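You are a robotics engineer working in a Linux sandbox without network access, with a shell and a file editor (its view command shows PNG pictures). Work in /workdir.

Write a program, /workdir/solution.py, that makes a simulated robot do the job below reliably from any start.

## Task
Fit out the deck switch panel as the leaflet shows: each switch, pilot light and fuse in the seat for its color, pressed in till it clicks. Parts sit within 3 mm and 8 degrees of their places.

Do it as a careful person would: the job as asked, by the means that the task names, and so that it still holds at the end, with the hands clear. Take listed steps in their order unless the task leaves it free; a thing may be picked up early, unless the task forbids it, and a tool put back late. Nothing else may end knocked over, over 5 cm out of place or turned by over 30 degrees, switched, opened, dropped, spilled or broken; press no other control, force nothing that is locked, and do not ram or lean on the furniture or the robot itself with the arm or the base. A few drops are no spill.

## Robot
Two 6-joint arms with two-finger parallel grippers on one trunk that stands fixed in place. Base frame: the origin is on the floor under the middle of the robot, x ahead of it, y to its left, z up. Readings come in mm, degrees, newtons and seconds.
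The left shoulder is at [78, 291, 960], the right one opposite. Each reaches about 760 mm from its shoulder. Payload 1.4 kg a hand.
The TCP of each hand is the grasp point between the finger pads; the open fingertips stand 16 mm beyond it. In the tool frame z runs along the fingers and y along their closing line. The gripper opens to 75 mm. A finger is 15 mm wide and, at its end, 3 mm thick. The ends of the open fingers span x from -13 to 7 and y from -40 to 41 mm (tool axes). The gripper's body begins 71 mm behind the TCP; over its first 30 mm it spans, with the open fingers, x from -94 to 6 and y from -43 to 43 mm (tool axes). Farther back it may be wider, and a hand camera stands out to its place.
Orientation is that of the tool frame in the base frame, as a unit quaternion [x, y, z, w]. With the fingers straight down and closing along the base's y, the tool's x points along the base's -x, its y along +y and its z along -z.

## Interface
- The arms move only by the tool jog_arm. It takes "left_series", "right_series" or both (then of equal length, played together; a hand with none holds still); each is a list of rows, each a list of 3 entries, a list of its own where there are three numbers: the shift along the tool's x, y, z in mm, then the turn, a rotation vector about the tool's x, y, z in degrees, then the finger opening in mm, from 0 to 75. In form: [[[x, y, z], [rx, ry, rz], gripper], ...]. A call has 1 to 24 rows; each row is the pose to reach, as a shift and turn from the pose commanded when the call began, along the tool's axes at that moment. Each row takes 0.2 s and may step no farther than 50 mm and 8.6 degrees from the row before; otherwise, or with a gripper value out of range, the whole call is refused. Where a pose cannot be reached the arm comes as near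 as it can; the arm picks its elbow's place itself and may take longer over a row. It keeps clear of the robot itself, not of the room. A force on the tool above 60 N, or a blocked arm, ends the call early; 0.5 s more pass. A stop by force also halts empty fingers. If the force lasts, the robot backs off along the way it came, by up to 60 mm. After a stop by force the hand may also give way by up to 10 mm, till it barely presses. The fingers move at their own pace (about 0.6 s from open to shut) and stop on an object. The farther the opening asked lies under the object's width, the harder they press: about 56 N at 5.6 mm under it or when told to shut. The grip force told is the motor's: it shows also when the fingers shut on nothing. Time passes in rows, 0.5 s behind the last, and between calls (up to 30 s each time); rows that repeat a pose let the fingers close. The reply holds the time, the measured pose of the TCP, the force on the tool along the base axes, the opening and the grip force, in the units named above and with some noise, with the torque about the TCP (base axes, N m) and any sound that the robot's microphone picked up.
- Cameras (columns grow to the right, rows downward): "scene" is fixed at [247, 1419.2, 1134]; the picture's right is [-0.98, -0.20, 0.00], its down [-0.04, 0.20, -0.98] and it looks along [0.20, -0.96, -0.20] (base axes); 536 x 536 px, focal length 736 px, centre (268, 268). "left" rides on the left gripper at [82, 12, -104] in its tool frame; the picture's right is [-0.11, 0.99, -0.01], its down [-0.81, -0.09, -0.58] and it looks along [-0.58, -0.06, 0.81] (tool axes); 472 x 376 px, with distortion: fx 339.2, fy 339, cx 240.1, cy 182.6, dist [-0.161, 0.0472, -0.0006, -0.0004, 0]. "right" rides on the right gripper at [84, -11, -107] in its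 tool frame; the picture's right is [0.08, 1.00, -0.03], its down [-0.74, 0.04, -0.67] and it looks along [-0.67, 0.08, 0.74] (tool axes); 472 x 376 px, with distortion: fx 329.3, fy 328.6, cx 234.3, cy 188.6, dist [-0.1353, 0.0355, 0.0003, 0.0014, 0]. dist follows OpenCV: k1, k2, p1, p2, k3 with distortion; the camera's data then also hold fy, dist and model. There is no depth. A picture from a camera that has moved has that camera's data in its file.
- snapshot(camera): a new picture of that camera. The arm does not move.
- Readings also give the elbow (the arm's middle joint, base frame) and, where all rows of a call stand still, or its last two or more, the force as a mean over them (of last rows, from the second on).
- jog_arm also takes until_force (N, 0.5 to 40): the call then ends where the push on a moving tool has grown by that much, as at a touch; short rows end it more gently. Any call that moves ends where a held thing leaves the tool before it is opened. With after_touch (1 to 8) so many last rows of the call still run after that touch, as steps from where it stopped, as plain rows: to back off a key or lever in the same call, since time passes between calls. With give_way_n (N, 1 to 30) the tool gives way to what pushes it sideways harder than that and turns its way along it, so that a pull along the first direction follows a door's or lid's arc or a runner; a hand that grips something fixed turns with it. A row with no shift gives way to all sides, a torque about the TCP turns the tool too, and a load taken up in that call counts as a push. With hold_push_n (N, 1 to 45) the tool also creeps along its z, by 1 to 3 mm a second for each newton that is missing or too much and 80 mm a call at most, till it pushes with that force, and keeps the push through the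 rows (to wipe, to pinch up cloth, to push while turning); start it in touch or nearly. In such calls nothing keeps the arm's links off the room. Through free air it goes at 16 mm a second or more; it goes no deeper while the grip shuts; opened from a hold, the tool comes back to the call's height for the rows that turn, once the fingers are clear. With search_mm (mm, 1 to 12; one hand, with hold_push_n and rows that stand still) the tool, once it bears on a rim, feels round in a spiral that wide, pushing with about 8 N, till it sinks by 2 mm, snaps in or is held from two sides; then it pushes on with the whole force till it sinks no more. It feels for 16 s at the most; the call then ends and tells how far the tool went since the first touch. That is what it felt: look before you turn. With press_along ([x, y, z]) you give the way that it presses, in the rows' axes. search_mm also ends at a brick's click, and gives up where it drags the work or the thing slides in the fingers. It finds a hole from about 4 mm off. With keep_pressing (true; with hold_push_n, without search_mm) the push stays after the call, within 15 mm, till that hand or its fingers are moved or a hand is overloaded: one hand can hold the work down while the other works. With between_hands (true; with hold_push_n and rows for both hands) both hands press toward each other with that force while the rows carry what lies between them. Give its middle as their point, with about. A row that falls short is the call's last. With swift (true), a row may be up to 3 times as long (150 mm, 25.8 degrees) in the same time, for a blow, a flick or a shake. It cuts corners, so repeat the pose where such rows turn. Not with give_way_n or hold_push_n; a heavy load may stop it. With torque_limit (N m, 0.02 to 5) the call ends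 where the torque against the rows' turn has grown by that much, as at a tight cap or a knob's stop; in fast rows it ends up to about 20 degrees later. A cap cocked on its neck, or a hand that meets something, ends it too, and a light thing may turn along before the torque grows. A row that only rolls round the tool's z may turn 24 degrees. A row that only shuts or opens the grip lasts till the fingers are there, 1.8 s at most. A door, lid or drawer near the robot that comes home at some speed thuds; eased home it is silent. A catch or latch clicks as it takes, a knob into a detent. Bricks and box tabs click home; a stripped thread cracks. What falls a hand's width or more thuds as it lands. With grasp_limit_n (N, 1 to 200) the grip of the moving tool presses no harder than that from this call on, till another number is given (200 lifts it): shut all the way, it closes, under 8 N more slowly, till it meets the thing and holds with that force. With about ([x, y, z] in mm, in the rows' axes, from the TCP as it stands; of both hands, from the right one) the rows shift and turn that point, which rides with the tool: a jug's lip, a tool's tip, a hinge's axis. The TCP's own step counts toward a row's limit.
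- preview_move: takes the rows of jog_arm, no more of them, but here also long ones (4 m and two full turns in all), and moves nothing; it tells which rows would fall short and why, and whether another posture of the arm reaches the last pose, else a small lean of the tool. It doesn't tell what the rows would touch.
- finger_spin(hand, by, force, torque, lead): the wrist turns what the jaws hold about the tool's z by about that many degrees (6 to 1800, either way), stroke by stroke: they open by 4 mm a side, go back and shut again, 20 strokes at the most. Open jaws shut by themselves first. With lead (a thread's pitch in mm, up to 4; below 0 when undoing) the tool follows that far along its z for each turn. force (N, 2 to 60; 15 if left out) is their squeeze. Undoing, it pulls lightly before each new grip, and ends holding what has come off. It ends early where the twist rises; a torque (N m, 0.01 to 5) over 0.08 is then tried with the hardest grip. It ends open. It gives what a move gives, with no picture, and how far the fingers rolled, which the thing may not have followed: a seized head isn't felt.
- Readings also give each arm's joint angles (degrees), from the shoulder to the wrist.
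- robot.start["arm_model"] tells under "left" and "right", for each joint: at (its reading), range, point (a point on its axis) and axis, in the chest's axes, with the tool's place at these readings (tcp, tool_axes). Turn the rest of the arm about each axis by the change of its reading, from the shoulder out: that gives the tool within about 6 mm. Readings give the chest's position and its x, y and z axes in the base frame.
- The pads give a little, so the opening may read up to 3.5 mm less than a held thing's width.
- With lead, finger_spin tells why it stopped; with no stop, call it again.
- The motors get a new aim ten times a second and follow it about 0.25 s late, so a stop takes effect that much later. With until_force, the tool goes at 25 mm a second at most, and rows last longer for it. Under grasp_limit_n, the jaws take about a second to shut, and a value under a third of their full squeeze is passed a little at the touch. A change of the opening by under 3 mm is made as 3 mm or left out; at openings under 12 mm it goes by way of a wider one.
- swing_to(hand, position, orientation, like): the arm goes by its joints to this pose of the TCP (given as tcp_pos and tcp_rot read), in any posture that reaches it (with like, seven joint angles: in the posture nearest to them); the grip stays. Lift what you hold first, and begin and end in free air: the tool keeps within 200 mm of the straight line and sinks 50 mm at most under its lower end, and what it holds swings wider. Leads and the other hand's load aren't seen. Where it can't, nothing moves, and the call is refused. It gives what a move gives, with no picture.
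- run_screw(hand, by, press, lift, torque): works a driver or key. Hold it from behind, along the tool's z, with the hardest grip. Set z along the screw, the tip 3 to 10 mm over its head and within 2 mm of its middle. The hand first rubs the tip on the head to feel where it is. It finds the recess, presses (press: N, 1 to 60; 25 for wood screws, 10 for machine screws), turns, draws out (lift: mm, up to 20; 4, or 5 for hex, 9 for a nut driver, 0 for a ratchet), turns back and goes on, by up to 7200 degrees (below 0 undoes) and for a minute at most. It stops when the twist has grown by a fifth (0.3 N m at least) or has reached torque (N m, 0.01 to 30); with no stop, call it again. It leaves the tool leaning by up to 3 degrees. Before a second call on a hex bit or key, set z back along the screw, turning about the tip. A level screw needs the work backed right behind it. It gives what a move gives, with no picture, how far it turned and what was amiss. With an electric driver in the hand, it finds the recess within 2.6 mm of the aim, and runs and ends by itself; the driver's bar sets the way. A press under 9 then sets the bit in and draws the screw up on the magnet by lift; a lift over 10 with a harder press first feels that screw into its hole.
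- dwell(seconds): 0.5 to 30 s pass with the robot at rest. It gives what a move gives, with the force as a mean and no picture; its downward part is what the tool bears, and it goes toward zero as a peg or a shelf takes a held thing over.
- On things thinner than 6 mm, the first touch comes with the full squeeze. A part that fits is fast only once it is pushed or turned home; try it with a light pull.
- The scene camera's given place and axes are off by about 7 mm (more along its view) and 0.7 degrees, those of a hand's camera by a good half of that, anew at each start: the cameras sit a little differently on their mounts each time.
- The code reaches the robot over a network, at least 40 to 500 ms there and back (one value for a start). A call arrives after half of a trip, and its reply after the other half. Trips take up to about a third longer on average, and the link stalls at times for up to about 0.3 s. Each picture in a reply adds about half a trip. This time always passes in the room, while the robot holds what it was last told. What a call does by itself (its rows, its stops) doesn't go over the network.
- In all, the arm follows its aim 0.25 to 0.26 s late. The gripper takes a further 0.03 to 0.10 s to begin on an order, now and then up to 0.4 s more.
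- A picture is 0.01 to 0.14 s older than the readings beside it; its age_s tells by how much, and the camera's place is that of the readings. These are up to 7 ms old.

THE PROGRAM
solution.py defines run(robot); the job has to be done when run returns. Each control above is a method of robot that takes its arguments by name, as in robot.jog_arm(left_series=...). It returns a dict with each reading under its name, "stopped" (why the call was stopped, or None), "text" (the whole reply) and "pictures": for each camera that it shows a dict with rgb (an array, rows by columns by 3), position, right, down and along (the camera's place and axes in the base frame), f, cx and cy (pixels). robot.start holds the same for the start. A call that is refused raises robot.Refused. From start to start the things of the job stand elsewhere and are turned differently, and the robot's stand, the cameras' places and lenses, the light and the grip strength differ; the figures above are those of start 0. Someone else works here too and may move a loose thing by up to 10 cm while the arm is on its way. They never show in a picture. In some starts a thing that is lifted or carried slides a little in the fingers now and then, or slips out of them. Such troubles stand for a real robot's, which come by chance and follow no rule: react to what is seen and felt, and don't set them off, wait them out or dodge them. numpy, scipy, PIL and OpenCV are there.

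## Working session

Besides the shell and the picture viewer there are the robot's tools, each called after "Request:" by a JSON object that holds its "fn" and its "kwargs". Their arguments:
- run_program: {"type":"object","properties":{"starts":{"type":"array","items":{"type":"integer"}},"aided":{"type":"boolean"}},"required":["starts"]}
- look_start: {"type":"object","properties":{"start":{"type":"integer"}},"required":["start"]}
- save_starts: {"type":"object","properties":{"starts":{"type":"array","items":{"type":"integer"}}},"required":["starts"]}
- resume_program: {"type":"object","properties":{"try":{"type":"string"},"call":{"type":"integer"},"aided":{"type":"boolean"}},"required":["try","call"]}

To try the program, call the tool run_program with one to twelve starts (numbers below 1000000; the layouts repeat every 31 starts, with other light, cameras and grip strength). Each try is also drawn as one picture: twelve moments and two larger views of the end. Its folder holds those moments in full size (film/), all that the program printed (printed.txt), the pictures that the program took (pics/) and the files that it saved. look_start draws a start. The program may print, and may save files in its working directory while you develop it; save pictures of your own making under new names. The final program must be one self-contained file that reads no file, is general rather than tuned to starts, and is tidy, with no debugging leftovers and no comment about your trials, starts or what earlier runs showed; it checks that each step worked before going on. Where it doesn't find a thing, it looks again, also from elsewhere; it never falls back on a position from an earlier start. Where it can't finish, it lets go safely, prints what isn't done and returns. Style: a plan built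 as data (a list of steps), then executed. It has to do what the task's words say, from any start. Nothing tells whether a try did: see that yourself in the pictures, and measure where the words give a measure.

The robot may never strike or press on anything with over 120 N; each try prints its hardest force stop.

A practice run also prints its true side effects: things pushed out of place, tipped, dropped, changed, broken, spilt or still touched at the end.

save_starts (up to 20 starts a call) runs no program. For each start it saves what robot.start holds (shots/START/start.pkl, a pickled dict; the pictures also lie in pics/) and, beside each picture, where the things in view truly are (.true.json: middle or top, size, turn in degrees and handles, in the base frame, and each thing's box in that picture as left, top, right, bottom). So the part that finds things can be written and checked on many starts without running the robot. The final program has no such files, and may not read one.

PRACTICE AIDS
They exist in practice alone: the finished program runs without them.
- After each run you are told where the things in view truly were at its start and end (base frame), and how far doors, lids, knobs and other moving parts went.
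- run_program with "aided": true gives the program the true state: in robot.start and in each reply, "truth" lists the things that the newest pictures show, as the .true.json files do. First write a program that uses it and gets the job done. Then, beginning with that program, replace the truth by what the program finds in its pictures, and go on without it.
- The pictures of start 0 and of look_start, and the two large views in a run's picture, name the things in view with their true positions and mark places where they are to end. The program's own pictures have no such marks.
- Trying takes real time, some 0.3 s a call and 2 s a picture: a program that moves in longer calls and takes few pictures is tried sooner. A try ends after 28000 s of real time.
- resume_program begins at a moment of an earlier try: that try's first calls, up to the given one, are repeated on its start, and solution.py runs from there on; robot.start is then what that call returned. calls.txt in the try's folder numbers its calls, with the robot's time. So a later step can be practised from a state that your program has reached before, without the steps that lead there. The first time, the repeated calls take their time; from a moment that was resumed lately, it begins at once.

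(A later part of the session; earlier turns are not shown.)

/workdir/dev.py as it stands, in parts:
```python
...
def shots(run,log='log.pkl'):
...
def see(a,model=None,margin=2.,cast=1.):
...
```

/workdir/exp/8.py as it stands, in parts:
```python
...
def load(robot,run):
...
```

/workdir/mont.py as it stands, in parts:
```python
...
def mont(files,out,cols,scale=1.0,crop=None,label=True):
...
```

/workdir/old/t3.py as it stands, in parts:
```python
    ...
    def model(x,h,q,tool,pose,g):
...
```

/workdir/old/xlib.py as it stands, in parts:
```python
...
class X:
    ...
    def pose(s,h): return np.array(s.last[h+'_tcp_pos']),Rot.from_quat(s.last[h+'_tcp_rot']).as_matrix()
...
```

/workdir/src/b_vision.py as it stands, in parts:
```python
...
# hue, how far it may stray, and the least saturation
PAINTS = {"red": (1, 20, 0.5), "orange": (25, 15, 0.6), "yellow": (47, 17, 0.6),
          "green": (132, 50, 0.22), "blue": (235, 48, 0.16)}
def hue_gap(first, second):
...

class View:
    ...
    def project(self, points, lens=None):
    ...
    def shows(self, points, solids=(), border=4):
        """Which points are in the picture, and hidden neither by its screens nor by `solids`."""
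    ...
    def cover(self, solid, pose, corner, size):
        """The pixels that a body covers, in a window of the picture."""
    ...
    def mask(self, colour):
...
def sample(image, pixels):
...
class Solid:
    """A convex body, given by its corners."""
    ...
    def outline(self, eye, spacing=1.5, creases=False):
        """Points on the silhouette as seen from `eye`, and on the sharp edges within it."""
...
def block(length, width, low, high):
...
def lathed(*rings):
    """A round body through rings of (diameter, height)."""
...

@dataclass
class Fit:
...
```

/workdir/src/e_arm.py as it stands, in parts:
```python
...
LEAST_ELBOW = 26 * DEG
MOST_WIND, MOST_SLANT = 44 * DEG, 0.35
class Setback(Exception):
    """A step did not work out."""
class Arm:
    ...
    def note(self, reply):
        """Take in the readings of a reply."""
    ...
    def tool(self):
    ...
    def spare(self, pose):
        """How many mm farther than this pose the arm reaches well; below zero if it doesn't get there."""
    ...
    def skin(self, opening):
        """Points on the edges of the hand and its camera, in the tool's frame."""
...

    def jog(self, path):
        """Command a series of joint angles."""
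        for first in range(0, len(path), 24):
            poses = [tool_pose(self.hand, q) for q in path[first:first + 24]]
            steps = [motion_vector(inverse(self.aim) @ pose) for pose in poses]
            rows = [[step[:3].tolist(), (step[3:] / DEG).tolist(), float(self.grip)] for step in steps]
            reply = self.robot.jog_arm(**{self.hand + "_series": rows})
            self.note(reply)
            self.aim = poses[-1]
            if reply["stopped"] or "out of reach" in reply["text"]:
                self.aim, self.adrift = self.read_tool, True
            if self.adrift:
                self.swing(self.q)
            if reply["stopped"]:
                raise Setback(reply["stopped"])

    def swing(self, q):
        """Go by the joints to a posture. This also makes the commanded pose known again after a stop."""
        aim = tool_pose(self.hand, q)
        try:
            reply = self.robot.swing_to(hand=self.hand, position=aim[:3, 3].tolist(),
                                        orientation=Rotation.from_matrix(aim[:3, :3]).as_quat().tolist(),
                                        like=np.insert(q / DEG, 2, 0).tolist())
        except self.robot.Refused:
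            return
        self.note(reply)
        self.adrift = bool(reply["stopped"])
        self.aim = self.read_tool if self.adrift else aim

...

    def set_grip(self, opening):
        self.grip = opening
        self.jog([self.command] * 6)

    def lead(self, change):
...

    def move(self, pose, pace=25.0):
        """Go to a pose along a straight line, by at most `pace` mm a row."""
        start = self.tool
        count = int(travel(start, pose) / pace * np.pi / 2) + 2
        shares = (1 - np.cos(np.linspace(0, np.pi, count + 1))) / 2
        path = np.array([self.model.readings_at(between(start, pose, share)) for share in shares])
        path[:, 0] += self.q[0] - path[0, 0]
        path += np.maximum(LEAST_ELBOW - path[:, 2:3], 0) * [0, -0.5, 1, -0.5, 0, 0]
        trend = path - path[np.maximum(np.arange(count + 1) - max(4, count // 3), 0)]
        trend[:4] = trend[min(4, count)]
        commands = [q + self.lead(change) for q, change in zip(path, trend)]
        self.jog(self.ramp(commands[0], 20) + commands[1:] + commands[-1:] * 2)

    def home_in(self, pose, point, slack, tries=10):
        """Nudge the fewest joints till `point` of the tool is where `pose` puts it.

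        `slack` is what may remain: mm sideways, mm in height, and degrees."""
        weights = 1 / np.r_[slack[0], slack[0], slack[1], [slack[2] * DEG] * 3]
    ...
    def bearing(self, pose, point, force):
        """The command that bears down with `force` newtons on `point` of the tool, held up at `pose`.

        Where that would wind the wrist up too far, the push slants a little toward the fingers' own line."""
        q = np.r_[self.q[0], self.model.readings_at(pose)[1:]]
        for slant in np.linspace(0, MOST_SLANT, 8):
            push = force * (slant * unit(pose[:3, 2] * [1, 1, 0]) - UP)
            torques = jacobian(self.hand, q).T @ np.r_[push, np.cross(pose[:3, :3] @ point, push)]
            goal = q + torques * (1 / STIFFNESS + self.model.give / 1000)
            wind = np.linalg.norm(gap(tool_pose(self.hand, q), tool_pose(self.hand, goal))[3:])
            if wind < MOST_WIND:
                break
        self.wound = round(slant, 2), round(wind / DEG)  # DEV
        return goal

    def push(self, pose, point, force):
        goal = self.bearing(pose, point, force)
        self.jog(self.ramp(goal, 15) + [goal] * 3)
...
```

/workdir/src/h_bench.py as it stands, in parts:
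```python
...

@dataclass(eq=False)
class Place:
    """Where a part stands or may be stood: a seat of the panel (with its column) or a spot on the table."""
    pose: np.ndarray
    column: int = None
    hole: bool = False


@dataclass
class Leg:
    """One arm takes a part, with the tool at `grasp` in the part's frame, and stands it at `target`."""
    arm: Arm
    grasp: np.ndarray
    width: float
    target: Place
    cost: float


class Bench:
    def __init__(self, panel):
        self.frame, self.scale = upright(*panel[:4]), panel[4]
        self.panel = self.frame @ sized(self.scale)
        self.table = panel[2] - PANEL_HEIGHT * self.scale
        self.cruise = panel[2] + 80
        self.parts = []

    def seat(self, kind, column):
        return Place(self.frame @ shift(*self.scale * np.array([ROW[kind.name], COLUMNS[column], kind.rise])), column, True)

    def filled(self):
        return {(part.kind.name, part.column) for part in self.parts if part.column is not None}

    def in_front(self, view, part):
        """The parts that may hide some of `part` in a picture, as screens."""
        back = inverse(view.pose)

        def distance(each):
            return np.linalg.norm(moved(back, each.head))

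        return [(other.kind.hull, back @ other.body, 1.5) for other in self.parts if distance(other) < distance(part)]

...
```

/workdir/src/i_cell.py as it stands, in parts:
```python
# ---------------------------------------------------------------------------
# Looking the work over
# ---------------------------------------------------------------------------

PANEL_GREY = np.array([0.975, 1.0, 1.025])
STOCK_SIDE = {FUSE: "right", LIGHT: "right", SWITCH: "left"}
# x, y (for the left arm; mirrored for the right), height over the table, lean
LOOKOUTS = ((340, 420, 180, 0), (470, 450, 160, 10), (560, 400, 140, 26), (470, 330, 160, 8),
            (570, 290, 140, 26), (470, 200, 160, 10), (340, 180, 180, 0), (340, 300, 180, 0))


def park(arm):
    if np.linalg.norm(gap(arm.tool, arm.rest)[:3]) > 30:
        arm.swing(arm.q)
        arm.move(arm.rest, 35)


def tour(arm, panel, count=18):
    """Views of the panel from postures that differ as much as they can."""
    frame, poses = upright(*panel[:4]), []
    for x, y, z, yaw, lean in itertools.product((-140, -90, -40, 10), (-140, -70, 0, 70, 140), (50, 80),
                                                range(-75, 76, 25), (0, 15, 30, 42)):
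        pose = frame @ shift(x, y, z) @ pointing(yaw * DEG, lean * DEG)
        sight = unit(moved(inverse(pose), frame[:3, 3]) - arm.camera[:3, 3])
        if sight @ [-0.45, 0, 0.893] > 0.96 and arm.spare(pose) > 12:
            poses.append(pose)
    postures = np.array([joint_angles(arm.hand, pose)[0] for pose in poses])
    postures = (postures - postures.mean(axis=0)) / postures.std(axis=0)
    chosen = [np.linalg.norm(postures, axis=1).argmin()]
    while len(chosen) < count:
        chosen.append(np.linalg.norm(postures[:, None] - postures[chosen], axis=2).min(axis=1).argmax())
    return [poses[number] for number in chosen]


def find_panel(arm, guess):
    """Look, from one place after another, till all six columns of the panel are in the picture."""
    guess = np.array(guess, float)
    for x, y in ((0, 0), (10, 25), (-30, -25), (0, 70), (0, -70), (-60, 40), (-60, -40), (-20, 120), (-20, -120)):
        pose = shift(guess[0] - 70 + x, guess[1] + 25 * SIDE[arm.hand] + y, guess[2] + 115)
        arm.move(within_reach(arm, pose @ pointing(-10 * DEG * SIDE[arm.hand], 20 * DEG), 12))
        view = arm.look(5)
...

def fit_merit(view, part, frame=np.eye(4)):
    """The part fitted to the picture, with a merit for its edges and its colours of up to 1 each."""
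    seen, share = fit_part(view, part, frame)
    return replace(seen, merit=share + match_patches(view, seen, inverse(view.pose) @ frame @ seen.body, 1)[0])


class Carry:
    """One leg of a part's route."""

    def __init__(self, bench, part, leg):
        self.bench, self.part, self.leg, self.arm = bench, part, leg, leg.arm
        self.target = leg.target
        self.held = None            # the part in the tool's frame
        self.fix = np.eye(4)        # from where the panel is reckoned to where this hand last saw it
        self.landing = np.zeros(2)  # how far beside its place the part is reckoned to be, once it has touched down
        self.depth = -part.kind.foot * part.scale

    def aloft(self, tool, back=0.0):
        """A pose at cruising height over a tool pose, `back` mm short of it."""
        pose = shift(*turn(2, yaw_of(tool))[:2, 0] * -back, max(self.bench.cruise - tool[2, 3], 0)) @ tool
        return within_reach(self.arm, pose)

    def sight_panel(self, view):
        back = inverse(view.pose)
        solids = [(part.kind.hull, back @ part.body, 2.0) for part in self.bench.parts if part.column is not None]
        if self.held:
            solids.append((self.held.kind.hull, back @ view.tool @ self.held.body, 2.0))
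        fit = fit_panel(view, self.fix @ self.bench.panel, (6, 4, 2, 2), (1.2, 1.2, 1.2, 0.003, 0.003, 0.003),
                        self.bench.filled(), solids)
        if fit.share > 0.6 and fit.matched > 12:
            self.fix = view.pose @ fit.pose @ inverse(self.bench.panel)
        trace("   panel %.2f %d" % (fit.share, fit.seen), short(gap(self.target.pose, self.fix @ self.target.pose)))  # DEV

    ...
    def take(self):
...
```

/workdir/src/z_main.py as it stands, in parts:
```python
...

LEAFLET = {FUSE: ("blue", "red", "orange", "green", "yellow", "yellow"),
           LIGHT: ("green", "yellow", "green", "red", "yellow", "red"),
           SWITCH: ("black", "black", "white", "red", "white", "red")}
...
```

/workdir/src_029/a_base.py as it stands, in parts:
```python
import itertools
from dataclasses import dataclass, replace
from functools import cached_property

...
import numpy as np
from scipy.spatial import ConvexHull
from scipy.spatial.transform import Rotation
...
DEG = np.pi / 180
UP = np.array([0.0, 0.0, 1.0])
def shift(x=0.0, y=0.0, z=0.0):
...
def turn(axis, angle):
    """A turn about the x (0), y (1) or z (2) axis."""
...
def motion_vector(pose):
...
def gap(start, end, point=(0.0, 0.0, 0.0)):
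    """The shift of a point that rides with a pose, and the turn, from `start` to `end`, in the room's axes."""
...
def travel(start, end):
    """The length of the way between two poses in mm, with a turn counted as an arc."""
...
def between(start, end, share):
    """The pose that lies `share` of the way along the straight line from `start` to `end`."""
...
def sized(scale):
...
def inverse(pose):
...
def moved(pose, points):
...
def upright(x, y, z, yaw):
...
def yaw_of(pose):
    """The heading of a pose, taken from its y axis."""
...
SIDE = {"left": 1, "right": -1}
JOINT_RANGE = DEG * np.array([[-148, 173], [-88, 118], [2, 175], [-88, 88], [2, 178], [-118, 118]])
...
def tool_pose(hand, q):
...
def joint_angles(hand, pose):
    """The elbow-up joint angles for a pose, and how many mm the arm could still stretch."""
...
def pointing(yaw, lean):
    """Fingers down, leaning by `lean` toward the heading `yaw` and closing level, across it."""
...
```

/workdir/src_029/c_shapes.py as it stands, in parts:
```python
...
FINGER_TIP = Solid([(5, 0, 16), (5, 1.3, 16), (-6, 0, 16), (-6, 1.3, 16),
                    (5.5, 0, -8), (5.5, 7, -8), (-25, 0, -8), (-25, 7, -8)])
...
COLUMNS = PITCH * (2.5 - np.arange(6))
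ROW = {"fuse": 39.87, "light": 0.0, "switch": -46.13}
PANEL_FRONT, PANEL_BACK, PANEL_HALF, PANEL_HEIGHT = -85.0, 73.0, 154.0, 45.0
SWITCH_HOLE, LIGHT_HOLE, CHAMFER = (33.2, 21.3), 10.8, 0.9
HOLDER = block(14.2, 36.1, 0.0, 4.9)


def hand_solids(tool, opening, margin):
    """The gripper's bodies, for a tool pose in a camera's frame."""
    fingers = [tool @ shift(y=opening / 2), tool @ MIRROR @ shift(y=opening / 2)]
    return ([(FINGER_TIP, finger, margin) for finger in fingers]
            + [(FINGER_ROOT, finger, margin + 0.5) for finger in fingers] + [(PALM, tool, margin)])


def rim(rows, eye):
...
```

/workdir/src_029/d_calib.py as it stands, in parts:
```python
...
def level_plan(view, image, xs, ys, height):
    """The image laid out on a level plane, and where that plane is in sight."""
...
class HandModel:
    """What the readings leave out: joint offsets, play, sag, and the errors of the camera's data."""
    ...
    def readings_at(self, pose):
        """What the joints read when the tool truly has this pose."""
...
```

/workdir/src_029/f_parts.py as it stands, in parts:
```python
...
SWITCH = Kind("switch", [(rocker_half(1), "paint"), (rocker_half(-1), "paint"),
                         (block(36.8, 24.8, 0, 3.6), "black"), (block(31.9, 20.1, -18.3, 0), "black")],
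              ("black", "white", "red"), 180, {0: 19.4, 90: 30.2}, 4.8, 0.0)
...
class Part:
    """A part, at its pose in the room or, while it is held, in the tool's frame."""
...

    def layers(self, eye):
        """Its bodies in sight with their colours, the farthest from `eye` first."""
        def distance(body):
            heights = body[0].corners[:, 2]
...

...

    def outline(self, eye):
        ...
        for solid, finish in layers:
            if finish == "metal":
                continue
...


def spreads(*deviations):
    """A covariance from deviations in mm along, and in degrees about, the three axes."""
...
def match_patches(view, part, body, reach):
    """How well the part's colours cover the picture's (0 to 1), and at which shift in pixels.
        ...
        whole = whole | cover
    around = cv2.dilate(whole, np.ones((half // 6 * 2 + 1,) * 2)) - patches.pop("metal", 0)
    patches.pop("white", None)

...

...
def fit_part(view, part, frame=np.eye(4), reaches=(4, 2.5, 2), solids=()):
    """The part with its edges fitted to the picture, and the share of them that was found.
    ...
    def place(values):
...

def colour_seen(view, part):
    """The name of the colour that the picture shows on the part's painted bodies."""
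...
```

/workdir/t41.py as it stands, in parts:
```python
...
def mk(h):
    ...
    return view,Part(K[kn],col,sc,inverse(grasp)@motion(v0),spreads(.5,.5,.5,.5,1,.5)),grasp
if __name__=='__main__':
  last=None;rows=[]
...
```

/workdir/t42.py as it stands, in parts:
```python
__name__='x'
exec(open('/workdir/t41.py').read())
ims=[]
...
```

View /workdir/v/a.png

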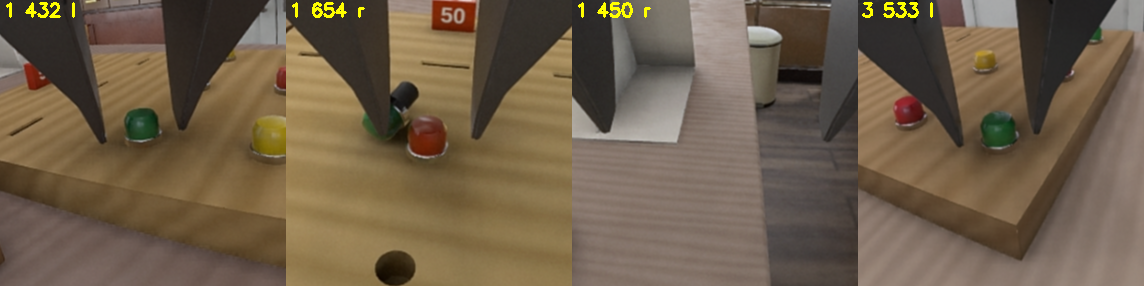

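```bash
cd /workdir && cat > t44.py <<'E'
exec(open('/workdir/dev.py').read())
import re
K={k.name:k for k in LEAFLET}
for run in sys.argv[1:]:
    ck=min(int(re.findall(r'ck(\d+)',f)[0]) for f in glob.glob(f'/workdir/runs/{run}/ck*.pkl'))
    panel,st,parts=pickle.load(open(f'/workdir/runs/{run}/ck{ck}.pkl','rb'))
    parts=[Part(**dict(p,kind=K[p['kind']])) for p in parts]
    S=[a for a in shots(run) if ck-19<=a.i<=ck and a.hand=='right']
    H={}
    for a in S:
        v=see(a,st[a.hand][0],3,st[a.hand][2])
        for p in parts:
            if p.kind is not SWITCH and p.colour in('red','orange','yellow') and v.shows(moved(inverse(v.pose),[p.head]),border=20)[0] and colour_seen(v,p): H.setdefault(p,[]).append((v.said[0]+180)%360-180)
    print(run[4:],st['right'][2],' '.join(f"{p.kind.name[0]}{p.colour[0]} {min(h):.0f}..{max(h):.0f}" for p,h in sorted(H.items(),key=lambda x:(x[0].kind.name,np.mean(x[1])))))
E
python t44.py 030_start{1,2,3,4,5,6,8,12} 029_start20
python - <<'E'
import json,glob,numpy as np
n=0
for f in sorted(glob.glob('/workdir/shots/*/pics/*.true.json')):
    d=json.load(open(f));d=d if isinstance(d,list) else d.get('things',d)
    for t in d:
        if 'block' in str(t.get('name','')) and n<3: print(f[-40:],t);n+=1
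names=set()
for f in glob.glob('/workdir/shots/*/pics/*.true.json'):
    d=json.load(open(f));d=d if isinstance(d,list) else d.get('things',d)
    names|={t['name'] for t in d}
print(names)
import pickle
LAY=pickle.load(open('/workdir/layouts.pkl','rb'));print(type(LAY),str(LAY[0])[:600])
E
```

```text
start1 [1.07 0.99 0.94] fo 16..18 fo 30..32 fy 49..51 fy 50..51 lr 13..15 lr 13..16 ly 52..53 ly 53..54
start2 [0.97 1.03 0.99] fr 11..11 fo 27..29 fy 47..48 fy 47..48 lr 1..3 lr 0..4 ly 45..48 ly 46..47
start3 [1.03 0.96 1.01] fr 3..7 fo 24..24 fy 43..44 fy 44..45 lr -3..-1 lr 1..1 ly 43..46 ly 44..45
start4 [0.99 0.98 1.02] fr -2..1 fo 21..23 fy 41..43 fy 43..44 lr -5..-2 lr -3..-2 ly 40..44 ly 43..44
start5 [1.02 1.02 0.96] fr 10..16 fo 24..26 fy 44..44 fy 44..46 lr 3..3 lr 2..5 ly 44..48 ly 46..47
start6 [0.95 1.01 1.04] fr 10..14 fo 27..28 fy 44..46 fy 45..46 lr 7..9 lr 8..9 ly 46..49 ly 47..50
start8 [0.97 1.   1.03] fr 3..4 fo 23..24 fy 43..44 fy 44..44 lr 5..9 lr 7..8 ly 45..46 ly 47..49
start12 [0.96 1.03 1.01] fr 9..10 fo 27..28 fy 47..48 fy 47..48 lr 0..1 lr 1..3 ly 43..46 ly 45..46
start20 [1.04 0.95 1.  ] fr 5..8 fo 24..24 fy 43..44 fy 44..45 lr -2..1 lr -0..2 ly 44..45 ly 44..46
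{'fuse', 'pilot light', 'rocker switch'}
<class 'dict'> {'panel': (np.float64(548.0), np.float64(156.0), 6), 'sc': np.float64(1.146067415730337), 'zt': 744.0, 'F': array([[ 526.        , -294.        ],
       [ 511.98254765, -214.50307732],
       [ 497.9650953 , -135.00615464],
       [ 584.96593773, -283.60271423],
       [ 570.94848538, -204.10579156],
       [ 556.93103303, -124.60886888]]), 'L': array([[ 388.06896697, -318.39113112],
       [ 374.05151462, -238.89420844],
       [ 360.03406227, -159.39728577],
       [ 447.10295739, -307.98184583],
       [ 433.08550504, -228.48492316],
       [ 419.06805268, -148.98800048]]), 'S': array([[50
```

```bash
cd /workdir && cat > t45.py <<'E'
exec(open('/workdir/dev.py').read())
import re
K={k.name:k for k in LEAFLET};ims=[]
for run in sys.argv[1:]:
    ck=min(int(re.findall(r'ck(\d+)',f)[0]) for f in glob.glob(f'/workdir/runs/{run}/ck*.pkl'))
    panel,st,parts=pickle.load(open(f'/workdir/runs/{run}/ck{ck}.pkl','rb'));b=Bench(panel)
    parts=[Part(**dict(p,kind=K[p['kind']])) for p in parts]
    c=2.2;xs,ys=np.arange(900,150,-c),np.arange(650,-600,-c)
    acc=np.zeros((len(xs),len(ys),3));best=np.full(acc.shape[:2],1e9)
    for a in shots(run):
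        if a.i>ck: break
        v=see(a,st[a.hand][0],5,st[a.hand][2])
        for z,m in ((b.table,ys[None,:]+0*xs[:,None]>-80),(b.table+18.3*b.scale,ys[None,:]+0*xs[:,None]<=-80)):
            im,seen=level_plan(v,v.rgb,xs,ys,z)
            d=np.hypot(xs[:,None]-v.pose[0,3],ys[None]-v.pose[1,3])/(v.pose[2,3]-z)
            u=seen&(d<best)&m;acc[u]=im[u];best[u]=d[u]
    im=np.uint8(acc.clip(0,255))[...,::-1].copy()
    P=np.float32([p.pose[:2,3] for p in parts if p.kind is not SWITCH]);(cx,cy),(w,h),an=cv2.minAreaRect(P);print(run,b.scale,w/b.scale,h/b.scale)
    box=cv2.boxPoints(((cx,cy),(w+60*b.scale,h+60*b.scale),an))
    cv2.polylines(im,[np.int32(np.c_[(650-box[:,1])/c,(900-box[:,0])/c])],True,(0,255,0),1)
    for x in (200,300,400,700,800): cv2.line(im,(0,int((900-x)/c)),(len(ys),int((900-x)/c)),(255,255,0),1)
    ims.append(im)
mont(ims,'v/a.png',2)
E
python t45.py 030_start{1,3,4,8}
```

```text
030_start1 0.9374462939719043 185.96289924435436 151.18208190570596
030_start3 1.0665033305750278 151.00481150169696 186.7888993548275
030_start4 1.0617874593007246 150.70932449827617 186.80973498910055
030_start8 0.9753930595828719 184.19803155480415 150.97610744355472
```

View /workdir/v/a.png

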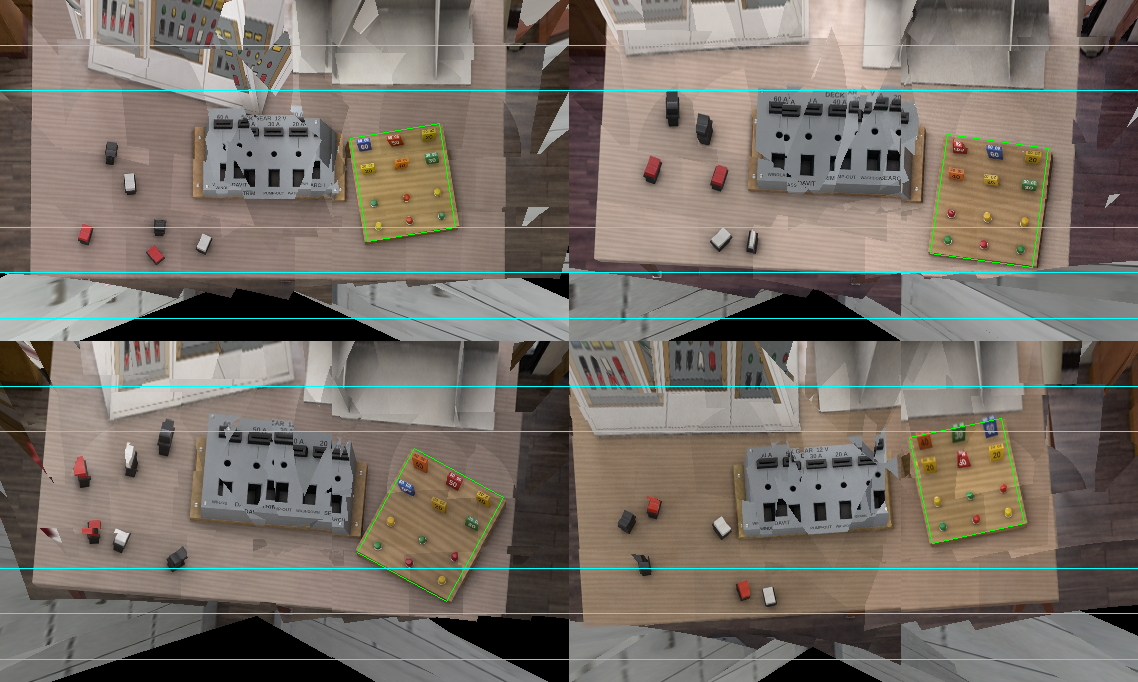

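```bash
cd /workdir && cat > t46.py <<'E'
__name__='x'
exec(open('/workdir/t41.py').read())
prof=[];vert=[];ims=[]
for h in H:
    if h[2]!='fuse': continue
    view,held,grasp=mk(h)
    held=replace(held,pose=inverse(grasp),doubt=spreads(1,.7,1,.5,1,.5))
    seen,share=fit_part(view,held,view.tool)
    if share<.93: continue
    B=inverse(view.pose)@view.tool@seen.body
    ys,zs=np.arange(-18,18.01,.2),np.arange(4,-18,-.2)
    P=np.stack(np.broadcast_arrays(0*ys[None],ys[None],zs[:,None]),-1)
    im=sample(view.light,view.project(moved(B,P)))
    g=np.hypot(np.linalg.norm(np.gradient(im,axis=0),axis=2),np.linalg.norm(np.gradient(im,axis=1),axis=2))/np.sqrt(im.mean(2).clip(0)+2)
    ims.append(np.minimum(g,1.))
m=np.mean(ims,0);print(len(ims))
a=m[(zs<-4)&(zs>-10)].mean(0);print([(round(ys[i],1),round(a[i],2)) for i in range(1,len(a)-1) if a[i]>a[i-1] and a[i]>a[i+1] and a[i]>.3])
a=m[:,(abs(ys)>7)&(abs(ys)<10)].mean(1);print([(round(zs[i],1),round(a[i],2)) for i in range(1,len(a)-1) if a[i]>a[i-1] and a[i]>a[i+1] and a[i]>.2])
E
python t46.py
```

```text
56
[(np.float64(-17.6), np.float32(0.42)), (np.float64(-16.0), np.float32(0.41)), (np.float64(-14.6), np.float32(0.41)), (np.float64(-12.6), np.float32(0.98)), (np.float64(-4.4), np.float32(0.96)), (np.float64(-2.2), np.float32(0.44)), (np.float64(-0.8), np.float32(0.44)), (np.float64(0.2), np.float32(0.42)), (np.float64(1.2), np.float32(0.42)), (np.float64(4.4), np.float32(0.96)), (np.float64(12.6), np.float32(0.97)), (np.float64(14.8), np.float32(0.45)), (np.float64(16.4), np.float32(0.44)), (np.float64(16.8), np.float32(0.44))]
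[(np.float64(-1.6), np.float32(0.79)), (np.float64(-5.2), np.float32(0.2)), (np.float64(-13.2), np.float32(0.91)), (np.float64(-15.2), np.float32(0.49)), (np.float64(-16.2), np.float32(0.49)), (np.float64(-16.6), np.float32(0.5))]
```

```bash
cd /workdir && cp -r src src_030 && cat > sub.py <<'E'
def sub(path,old,new,count=1):
    path='/workdir/'+path if '/' in path else '/workdir/src/'+path
    t=open(path).read();assert old in t,(path,old);open(path,'w').write(t.replace(old,new,count))
def cut(path,start,end,new):
    path='/workdir/'+path if '/' in path else '/workdir/src/'+path
    t=open(path).read();a=t.index(start);b=len(t) if end is None else t.index(end,a);open(path,'w').write(t[:a]+new+t[b:]);return t[a:b]
E
python - <<'E'
from sub import *
sub('a_base.py','import itertools\n','import itertools\nfrom collections import Counter\n')
sub('a_base.py','from scipy.spatial import ConvexHull','from scipy.optimize import linear_sum_assignment\nfrom scipy.spatial import ConvexHull')
sub('b_vision.py','"red": (1, 20, 0.5), "orange": (25, 15, 0.6), "yellow": (47, 17, 0.6)','"red": (5, 21, 0.5), "orange": (26, 15, 0.6), "yellow": (47, 17, 0.6)')
sub('c_shapes.py','''HOLDER = block(14.2, 36.1, 0.0, 4.9)
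''','''HOLDER = block(14.2, 36.1, 0.0, 4.9)
PANEL_BOX = Solid(list(itertools.product((PANEL_FRONT, PANEL_BACK), (-PANEL_HALF, PANEL_HALF), (-PANEL_HEIGHT, 0))))
PANEL_FOOT = Solid(list(itertools.product((PANEL_FRONT, PANEL_BACK), (-178, 178), (-PANEL_HEIGHT, -37))))

# The block in which the fuses and the lights stand ready
TRAY_LENGTH, TRAY_WIDTH, TRAY_HEIGHT = 243.0, 208.0, 18.3
TRAY = block(TRAY_LENGTH, TRAY_WIDTH, -TRAY_HEIGHT, 0)
TRAY_HOLES = {kind: np.array(list(itertools.product((38.5 * side, 93 * side), (-75.4, 0, 75.4), [0])))
              for kind, side in (("fuse", 1), ("light", -1))}
''')
# ---- parts
cut('f_parts.py','@dataclass(eq=False)\nclass Kind','    def layers(self','''@dataclass(eq=False)
class Kind:
    """A kind of part. Its z points out of the seat; its origin is where it bears on the seat."""
    name: str
    bodies: list    # solids and their finishes
    symmetry: int   # the least turn about z, in degrees, that is taken to change nothing
    grips: dict     # for setting it in: the hand's heading in degrees, and the width between the fingers
    tips: float     # how far over the origin the fingertips then stay
    waist: float    # the z at which it is taken when it has fallen over
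    rise: float     # how far over the panel's face the seat lies
    rests: tuple    # how it may be put down: tilts about x (0) or y (1), in degrees
    falls: tuple    # how else it may land

    def __post_init__(self):
        self.hull = Solid(np.vstack([solid.corners for solid, _ in self.bodies]))
        self.foot, self.top = self.hull.corners[:, 2].min(), self.hull.corners[:, 2].max()
        self.head = np.array([0.0, 0.0, self.top / 2])


def rocker_half(sign):
    profile = (0, 3.6), (0, 11.1), (15.1, 3.6), (15.1, 14.3)
    return Solid([(sign * x, y, z) for y in (-9.7, 9.7) for x, z in profile])


def blade(sign):
    return Solid(list(itertools.product((-0.6, 0.6), (4.4 * sign, 12.6 * sign), (-13.0, 0))))


FUSE = Kind("fuse", [(block(8.7, 28.8, 0, 21.0), "paint"), (blade(1), "tin"), (blade(-1), "tin")],
            symmetry=180, grips={0: 28.8}, tips=6.0, waist=10.5, rise=4.9,
            rests=((1, 90),), falls=((0, 90), (1, 180), (1, 0)))
LIGHT = Kind("light", [(lathed((15, 3.4), (15, 10.4), (13.7, 12.35), (11.1, 13.5)), "paint"),
                       (lathed((16.8, 0), (16.8, 3.4)), "chrome"),
                       (lathed((10, 0), (10, -12.8), (7.8, -14)), "black")],
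             symmetry=15, grips={0: 15.0}, tips=3.0, waist=4.0, rise=0.0,
             rests=((1, 90),), falls=((1, 75), (1, 180), (1, 0)))
SWITCH = Kind("switch", [(rocker_half(1), "paint"), (rocker_half(-1), "paint"),
                         (block(36.8, 24.8, 0, 3.6), "black"), (block(31.9, 20.1, -18.3, 0), "black")],
              symmetry=180, grips={0: 19.4, 90: 30.2}, tips=4.8, waist=1.8, rise=0.0,
              rests=((1, 0), (0, 82.7), (1, 82.4)), falls=((1, 180),))

# What the leaflet shows: the kinds in the order in which they go in, and their colours from left to right
LEAFLET = {FUSE: ("blue", "red", "orange", "green", "yellow", "yellow"),
           LIGHT: ("green", "yellow", "green", "red", "yellow", "red"),
           SWITCH: ("black", "black", "white", "red", "white", "red")}


@dataclass(eq=False)
class Part:
    """A part, at its pose in the room or, while it is held, in the tool's frame."""
    kind: Kind
    colour: str
    scale: float
    pose: np.ndarray = None
    doubt: np.ndarray = None    # covariance of the pose, about the head
    sunk: bool = False          # its foot is in a hole
    column: int = None          # the seat that it stands in
    presses: int = 0
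    home: bool = False          # it has clicked
    hue: float = None
    merit: float = 0.0          # how well it matched its last picture

    @property
    def body(self):
        return self.pose @ sized(self.scale)

    @property
    def head(self):
        return moved(self.body, self.kind.head)

    @property
    def fallen(self):
        return self.pose[2, 2] < 0.95

    def resting(self, spot, attitude):
        """Its pose with the head over a spot on a floor, turned as `attitude` is."""
        body = attitude @ sized(self.scale)
        lowest = moved(body, self.kind.hull.corners)[:, 2].min()
        return shift(*(spot - np.r_[moved(body, self.kind.head)[:2], lowest])) @ attitude

''')
sub('f_parts.py','if finish == "metal":','if finish == "chrome":')
sub('f_parts.py',''' - patches.pop("metal", 0)
''',''' - patches.pop("chrome", 0) - patches.pop("tin", 0)
''')
cut('f_parts.py','def colour_seen',None,'''def fit_merit(view, part, frame=np.eye(4)):
    """The part fitted to the picture, with a merit of up to 1 for its edges and 1 for its colours."""
    seen, share = fit_part(view, part, frame)
    return replace(seen, merit=share + match_patches(view, seen, inverse(view.pose) @ frame @ seen.body, 1)[0])


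def paint_seen(view, part):
    """The name and the hue of the colour that the picture shows on the part's painted bodies."""
    body, size = inverse(view.pose) @ part.body, view.gray.shape[::-1]
    painted = np.zeros(size[::-1], np.uint8)
    for solid, finish in replace(part, colour="paint").layers(inverse(body)[:3, 3]):
        painted[view.cover(solid, body, np.zeros(2), size) > 0] = finish == "paint"
    painted = cv2.erode(painted, np.ones((3, 3))) * view.clear > 0
    if painted.sum() < 20:
        return None, None
    hue, saturation, _ = cv2.cvtColor(np.median(view.rgb[painted], axis=0)[None, None], cv2.COLOR_RGB2HSV)[0, 0]
    if part.kind is SWITCH and saturation < 0.4:
        return "black" if view.mask("black")[painted].mean() > 0.5 else "white", None
    names = [name for name in LEAFLET[part.kind] if name in PAINTS]
    return min(names, key=lambda name: hue_gap(hue, PAINTS[name][0])), hue


''')
# ---- arm
cut('e_arm.py','    def jog(self','    def swing(self','''    def jog(self, path, openings=()):
        """Command a series of joint angles. The fingers go through `openings` on their way to `self.grip`."""
        openings = itertools.chain(openings, itertools.repeat(self.grip))
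        for first in range(0, len(path), 24):
            poses = [tool_pose(self.hand, q) for q in path[first:first + 24]]
            steps = [motion_vector(inverse(self.aim) @ pose) for pose in poses]
            rows = [[step[:3].tolist(), (step[3:] / DEG).tolist(), float(next(openings))] for step in steps]
            try:
                reply = self.robot.jog_arm(**{self.hand + "_series": rows})
            except self.robot.Refused as refusal:
                self.swing(self.q)
                raise Setback(str(refusal)) from refusal
            self.note(reply)
            self.aim = poses[-1]
            if reply["stopped"] or "out of reach" in reply["text"]:
                self.aim, self.adrift = self.read_tool, True
            if self.adrift:
                self.swing(self.q)
            if reply["stopped"]:
                raise Setback(reply["stopped"])

''')
sub('e_arm.py','''    def set_grip(self, opening):
        self.grip = opening
        self.jog([self.command] * 6)
''','''    def set_grip(self, opening, by_way_of=()):
        self.grip = opening
        self.jog([self.command] * (len(by_way_of) + 5), by_way_of)
''')
cut('e_arm.py','    def move(self','        trend = path','''    def move(self, pose, pace=25.0):
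        """Go to a pose by at most `pace` mm a row: the TCP along a straight line, the hand turning with the joints."""
        start = self.tool
        first, last = joint_angles(self.hand, start)[0], joint_angles(self.hand, pose)[0]

        def on_the_way(share):
            turned = tool_pose(self.hand, first + share * (last - first))
            return shift(*gap(turned, between(start, pose, share))[:3]) @ turned

        length = 8 * max(travel(on_the_way(step / 8), on_the_way((step + 1) / 8)) for step in range(8))
        count = int(length / pace * np.pi / 2) + 2
        shares = (1 - np.cos(np.linspace(0, np.pi, count + 1))) / 2
        path = np.array([self.model.readings_at(on_the_way(share)) for share in shares])
        path[:, 0] += self.q[0] - path[0, 0]
        path += np.maximum(LEAST_ELBOW - path[:, 2:3], 0) * [0, -0.5, 1, -0.5, 0, 0]
        path = np.clip(path, JOINT_RANGE[:, 0] + 2 * DEG, JOINT_RANGE[:, 1] - 2 * DEG)
''')
sub('e_arm.py','''            if wind < MOST_WIND:
                break
        self.wound = round(slant, 2), round(wind / DEG)  # DEV
        return goal
''','''            self.wound = round(slant, 2), round(wind / DEG)  # DEV
            if wind < MOST_WIND:
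                return goal
        raise Setback("the arm cannot press so hard in this posture")
''')
# ---- bench
open('/workdir/src/h_bench.py','w').write('''# ---------------------------------------------------------------------------
# The work place, and routes for the parts across it
# ---------------------------------------------------------------------------

PAD = np.array([-1.5, 0.0, 10.0])
ROOM_TO_GRIP = 16.0
TIP_CLEARANCE = 1.5


@dataclass(eq=False)
class Place:
    """Where a part is or may be put: a seat of the panel (with its column), a hole of the tray, or an open spot."""
    pose: np.ndarray
    column: int = None
    hole: bool = False


@dataclass(eq=False)
class Grasp:
    pose: np.ndarray    # the tool in the part's frame
    width: float
    lean: int
    sets_in: bool       # it leaves the part's foot free


@dataclass
class Leg:
    """One arm takes a part, with the tool at `grasp` in the part's frame, and puts it at `target`."""
    arm: Arm
    grasp: np.ndarray
    width: float
    target: Place
    cost: float


class Bench:
    def __init__(self, panel):
        self.frame, self.scale = upright(*panel[:4]), panel[4]
        self.panel = self.frame @ sized(self.scale)
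        self.table = panel[2] - PANEL_HEIGHT * self.scale
        self.cruise = panel[2] + 80
        self.tray = self.panel @ shift(-50, -340, TRAY_HEIGHT - PANEL_HEIGHT)
        self.parts = []

    def seat(self, kind, column):
        return Place(self.frame @ shift(*self.scale * np.array([ROW[kind.name], COLUMNS[column], kind.rise])), column, True)

    def seated(self):
        return {(part.kind.name, part.column): part for part in self.parts if part.column is not None}

    def missing(self, kind):
        """The colours of the parts of a kind whose places are not known."""
        return list((Counter(LEAFLET[kind]) - Counter(part.colour for part in self.parts if part.kind is kind)).elements())

    def locate_tray(self):
        """Lay the tray's holes under the parts that stand in it."""
        parts = [part for part in self.parts if part.sunk and part.column is None]

        def misfit(tray):
            misses = [np.linalg.norm(moved(tray, TRAY_HOLES[part.kind.name]) - part.pose[:3, 3], axis=1) for part in parts]
            return sum(min(*miss, 20) for miss in misses) + 0.03 * travel(self.tray, tray)

        self.tray = min((upright(*part.pose[:2, 3], self.tray[2, 3], yaw * DEG) @ sized(self.scale) @ shift(*-hole)
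                         for part in parts[:3] for hole in TRAY_HOLES[part.kind.name] for yaw in range(-60, 61)),
                        key=misfit, default=self.tray)

    def off_panel(self, x, y):
        """How far a spot lies outside the panel's outline."""
        x, y, _ = moved(inverse(self.panel), [x, y, 0])
        return self.scale * max(PANEL_FRONT - x, x - PANEL_BACK, abs(y) - PANEL_HALF)

    def off_tray(self, x, y):
        x, y, _ = moved(inverse(self.tray), [x, y, 0])
        return self.scale * max(abs(x) - TRAY_LENGTH / 2, abs(y) - TRAY_WIDTH / 2)

    def floor(self, x, y):
        """The point at a spot on which a thing would lie."""
        height = self.panel[2, 3] if self.off_panel(x, y) < 0 else self.tray[2, 3] if self.off_tray(x, y) < 0 else self.table
        return np.array([x, y, height])

    def screens(self, view, before=None):
        """The parts as screens for a picture: all, or those that are nearer than the part `before`."""
        back = inverse(view.pose)

        def distance(part):
            return np.linalg.norm(moved(back, part.head)) if part else np.inf

        return [(part.kind.hull, back @ part.body, 1.5 if before else 3.0)
                for part in self.parts if distance(part) < distance(before)]

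    def is_clear(self, skin, tool, taken=None):
        """Whether a hand with this skin keeps off the table, the panel, the tray and all parts but `taken`."""
        points = moved(tool, skin)
        margins = np.clip(0.04 * np.linalg.norm(skin - PAD, axis=1) - 1, 0, 4)
        if (points[:, 2] < self.table + margins).any():
            return False
        low = points[:, 2] < self.panel[2, 3] + 45
        obstacles = [(PANEL_BOX, self.panel, 0.0), (PANEL_FOOT, self.panel, 0.0), (TRAY, self.tray, 0.0)]
        obstacles += [(part.kind.hull, part.body, 1.5) for part in self.parts
                      if part is not taken and np.linalg.norm(points - part.head, axis=1).min() < 45]
        for solid, pose, least in obstacles:
            distances = (moved(inverse(pose), points[low]) @ solid.planes[:, :3].T + solid.planes[:, 3]).max(axis=1)
            if (distances < np.maximum(margins[low], least)).any():
                return False
        return True

    def free_spots(self, taken, count=8):
        """Spots of bare table, no nearer to its edge than the parts stood at first."""
        def room(spot):
            others = [np.hypot(*(part.head - spot)[:2]) for part in self.parts if part is not taken]
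            return min(self.off_panel(*spot[:2]) + 5, self.off_tray(*spot[:2]) + 15, 110, *others)

        grid = itertools.product(np.arange(self.front, 0, 20), range(-500, 501, 20), [-PANEL_HEIGHT * self.scale])
        spots = [spot for spot in moved(self.frame, list(grid)) if abs(spot[1]) < 400 and room(spot) > 50]
        chosen = []
        for spot in sorted(spots, key=lambda spot: 0.3 * spot[0] - room(spot)):
            if all(np.linalg.norm(spot - other) > 70 for other in chosen):
                chosen.append(spot)
        return chosen[:count]

    def open_places(self, part, attitudes):
        return [Place(part.resting(spot, turn(2, yaw * DEG) @ attitude))
                for spot, attitude, yaw in itertools.product(self.free_spots(part), attitudes, range(0, 360, 30))]

    def stops(self, part):
        """Where a part may be put down on its way: in seats of another colour, which hold it loosely, or on the table."""
        kind = part.kind
        seats = [self.seat(kind, column) for column, colour in enumerate(LEAFLET[kind])
                 if kind is not SWITCH and colour != part.colour and (kind.name, column) not in self.seated()]
        return seats + self.open_places(part, [turn(axis, tilt * DEG) for axis, tilt in kind.rests if part.fallen or not tilt])


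def setting_grasps(part):
    """Grasps on a part's head. On a part that lies, the fingertips stay off the floor."""
    for (heading, width), lean in itertools.product(part.kind.grips.items(), range(8, 57, 2)):
        tool, about = pointing(0, lean * DEG), turn(2, heading * DEG)
        tips, ahead = moved(tool, FINGER_TIP.corners), -moved(tool, PAD)[0]
        if part.fallen:
            flank = part.scale * (part.kind.hull.corners @ about[:3, 0]).max()
            ahead = min(ahead, flank - TIP_CLEARANCE - tips[:, 0].max())
        pose = about @ shift(ahead, 0, part.kind.tips * part.scale - tips[:, 2].min()) @ tool
        yield Grasp(pose, width * part.scale, lean, True)


def fetching_grasps(part):
    """Grasps across a fallen part, as it lies."""
    corners, waist = moved(part.body, part.kind.hull.corners), moved(part.body, part.kind.waist * UP)
    for axis, sense, lean in itertools.product(part.pose[:3, :3].T, (1, -1), range(-36, 55, 6)):
        if abs(axis[2]) < 0.6:
            tool = pointing(np.arctan2(-sense * axis[0], sense * axis[1]), lean * DEG)
            span = (corners - waist) @ axis
            tool[:3, 3] = waist + axis * (span.min() + span.max()) / 2 - moved(tool, PAD)
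            tool[2, 3] += max(corners[:, 2].min() + TIP_CLEARANCE - moved(tool, FINGER_TIP.corners)[:, 2].min(), 0)
            yield Grasp(inverse(part.pose) @ tool, np.ptp(span), lean, False)


def route_cost(legs):
    return sum(leg.cost for leg in legs)


class Router:
    """Finds the way of a part to its seat. Where no arm has both in reach with one grasp, it is put down between."""

    def __init__(self, bench, arms, part):
        self.bench, self.arms, self.part = bench, arms, part
        self.start = Place(part.pose, part.column, part.sunk)
        self.grasps = [*setting_grasps(part), *(fetching_grasps(part) if part.fallen else ())]
        self.twists = np.array([turn(2, angle * DEG) for angle in range(0, 360, part.kind.symmetry)])
        self.skins = {(arm, width): arm.skin(width + ROOM_TO_GRIP)
                      for arm in arms for width in {grasp.width for grasp in self.grasps}}
        self.known = {}

    def hold(self, place, arm, grasp):
        """The easiest way round for an arm to have a grasp at a place: its cost and the part's twist."""
        options = []
        for twist, tool in zip(self.twists, place.pose @ self.twists @ grasp.pose):
            if abs(tool[2, 1]) < 0.15 and tool[2, 2] < -0.5 and (spare := arm.spare(shift(z=18) @ tool)) >= 0:
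                options.append((4 / (spare + 3) + joint_angles(arm.hand, tool)[0][5] ** 2 / 2, twist, tool))
        for cost, twist, tool in sorted(options, key=lambda option: option[0]):
            if self.bench.is_clear(self.skins[arm, grasp.width], tool, self.part):
                return cost, twist
        return None

    def holds(self, place):
        if place not in self.known:
            self.known[place] = {(arm, grasp): hold for arm, grasp in itertools.product(self.arms, self.grasps)
                                 if (grasp.sets_in or not place.hole) and (hold := self.hold(place, arm, grasp))}
        return self.known[place]

    def leg(self, source, target):
        takes, puts = self.holds(source), self.holds(target)

        def cost(way):
            return 4 + takes[way][0] + puts[way][0] + ((way[1].lean - 18) / 15) ** 2

        way = min((way for way in takes if way in puts), key=cost, default=None)
        if way is None:
            return None
        (arm, grasp), take, put = way, takes[way][1], puts[way][1]
        return Leg(arm, take @ grasp.pose, grasp.width, replace(target, pose=target.pose @ put @ take.T), cost(way))

    def cheapest(self, source, onward):
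        """The cheapest route from a place, given the routes onward from others."""
        routes = [[leg, *rest] for target, rest in onward.items() if (leg := self.leg(source, target))]
        return min(routes, key=route_cost, default=None)

    def route(self, goal):
        """The cheapest list of legs to the goal, worked out backward from it."""
        onward, stops = {goal: []}, self.bench.stops(self.part)
        best = self.cheapest(self.start, onward)
        for count in range(2, 6):
            if best and (route_cost(best) < 5 * count or len(best) < count - 1):
                break
            onward.update({stop: legs for stop in stops if (legs := self.cheapest(stop, onward))})
            best = self.cheapest(self.start, onward)
        return best

    def way_out(self):
        """A leg that only takes the part, as it lies, to an open spot."""
        return self.cheapest(self.start, {place: [] for place in self.bench.open_places(self.part, [self.part.pose])})


''')
sub('h_bench.py','''        self.parts = []
''','''        self.front = PANEL_FRONT    # how far toward the robot the table is known to reach, in the panel's frame
        self.parts = []
''')
carry=cut('i_cell.py','# ---------------------------------------------------------------------------\n# Taking a part',None,'')
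open('/workdir/src/k_carry.py','w').write(carry)
cut('k_carry.py','def fit_merit','class Carry','')
cut('z_main.py','LEAFLET = ','@dataclass','')
sub('k_carry.py','self.bench.filled()','self.bench.seated()')
E
cat > t47.py <<'E'
exec(open('/workdir/dev.py').read())
import re
K={k.name:k for k in LEAFLET}
def load(run,n=0):
    ck=sorted(int(re.findall(r'ck(\d+)',f)[0]) for f in glob.glob(f'/workdir/runs/{run}/ck*.pkl'))[n]
    panel,st,parts=pickle.load(open(f'/workdir/runs/{run}/ck{ck}.pkl','rb'))[:3];b=Bench(panel)
    b.parts=[Part(**dict(p,kind=K[p['kind']])) for p in parts];arms=[]
    for h in SIDE:
        a=Arm.__new__(Arm);a.hand=h;a.model=HandModel(h,st[h][0]);a.camera=st[h][3];arms.append(a)
    b.locate_tray();b.front=min(moved(inverse(b.frame),p.head)[0] for p in b.parts)
    return b,arms
def show(legs,part):
    if not legs: return 'NONE'
    out=[];pose=part.pose
    for l in legs:
        t=l.target.pose@l.grasp
        out.append(f"{l.arm.hand[0]} w{l.width:.0f} lean{-np.arcsin(t[2,0])/DEG:.0f} yaw{yaw_of(t)/DEG:.0f} "+(f"seat{l.target.column}" if l.target.hole else f"({t[0,3]:.0f},{t[1,3]:.0f}) tilt{np.arccos(np.clip(l.target.pose[2,2],-1,1))/DEG:.0f}"))
    return ' > '.join(out)+' c%.0f'%route_cost(legs)
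if __name__=='__main__':
  rng=np.random.default_rng(0)
  for run in ['030_start1','030_start4']:
    b,arms=load(run);print(run,b.tray[:3,3],yaw_of(b.tray)/DEG,b.front,[tuple(int(x) for x in s[:2]) for s in b.free_spots(None)])
    for kind in LEAFLET:
        for axis,tilt in kind.rests+kind.falls:
            if kind is FUSE and not tilt: continue
            ps=[p for p in b.parts if p.kind is kind];p=ps[rng.integers(6)];b.parts.remove(p)
            q=replace(p,sunk=False);q.pose=q.resting(b.floor(*p.head[:2]+rng.normal(0,8,2)),turn(2,rng.uniform(0,6.3))@turn(axis,tilt*DEG));b.parts.append(q)
            t=time.time();col=LEAFLET[kind].index(p.colour)
            legs=Router(b,arms,q).route(b.seat(kind,col))
            print(kind.name,axis,tilt,q.head[:2].round(),'%.1fs'%(time.time()-t),show(legs,q))
            b.parts.remove(q);b.parts.append(p)
E
python t47.py
```

```text
030_start1 [ 497.95 -236.42  761.75] 9.0 -211.3154966784391 [(332, -59), (332, 20), (333, 100), (331, -399), (331, -319), (334, 380), (332, -239), (392, -19)]
fuse 1 90 [ 572. -148.] 5.6s r w27 lean18 yaw60 (331,17) tilt90 > l w27 lean54 yaw-0 seat0 c15
fuse 0 90 [ 580. -219.] 1.0s NONE
fuse 1 180 [ 578. -232.] 1.0s NONE
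light 1 90 [ 414. -269.] 13.8s r w16 lean18 yaw-60 (328,-393) tilt90 > r w14 lean54 yaw30 seat3 c14
light 1 75 [ 395. -186.] 5.4s r w16 lean39 yaw90 (333,96) tilt90 > l w14 lean54 yaw-15 seat1 c14
light 1 180 [ 417. -242.] 2.4s r w16 lean-36 yaw-60 (336,-327) tilt90 > r w14 lean54 yaw30 seat3 c21
light 1 0 [ 448. -170.] 0.4s l w14 lean32 yaw-15 seat0 c5
switch 1 0 [397. 295.] 0.2s l w18 lean18 yaw-0 seat0 c4
switch 0 82.7 [489. 355.] 13.4s l w31 lean18 yaw30 (335,371) tilt83 > l w28 lean44 yaw-90 seat2 c13
switch 1 82.4 [395. 305.] 13.9s l w23 lean-40 yaw-120 (330,16) tilt0 > l w18 lean18 yaw-0 seat0 c12
switch 1 180 [329. 308.] 9.4s NONE
030_start4 [ 496.08 -297.26  759.16] -29.000000000000004 -190.2254093069867 [(382, -45), (389, 34), (396, 114), (376, -124), (403, 194), (512, 305), (414, 333), (539, 383)]
fuse 1 90 [ 556. -425.] 4.4s r w36 lean18 yaw-0 (372,-132) tilt90 > r w31 lean54 yaw-5 seat4 c15
fuse 0 90 [ 500. -385.] 0.7s NONE
fuse 1 180 [ 581. -231.] 0.7s NONE
light 1 90 [ 425. -358.] 11.9s r w18 lean18 yaw90 (376,-132) tilt90 > r w16 lean54 yaw25 seat3 c15
light 1 75 [ 376. -330.] 0.3s r w16 lean46 yaw40 seat1 c9
light 1 180 [ 376. -329.] 2.0s NONE
light 1 0 [ 407. -260.] 0.3s r w16 lean32 yaw25 seat3 c5
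switch 1 0 [455. 384.] 0.2s l w21 lean20 yaw-5 seat2 c5
switch 0 82.7 [608. 474.] 13.0s l w35 lean24 yaw0 (398,204) tilt83 > l w32 lean44 yaw-95 seat3 c13
switch 1 82.4 [478. 454.] 13.3s l w35 lean18 yaw-0 (399,204) tilt82 > l w21 lean40 yaw-5 seat3 c11
switch 1 180 [467. 376.] 9.7s NONE
```

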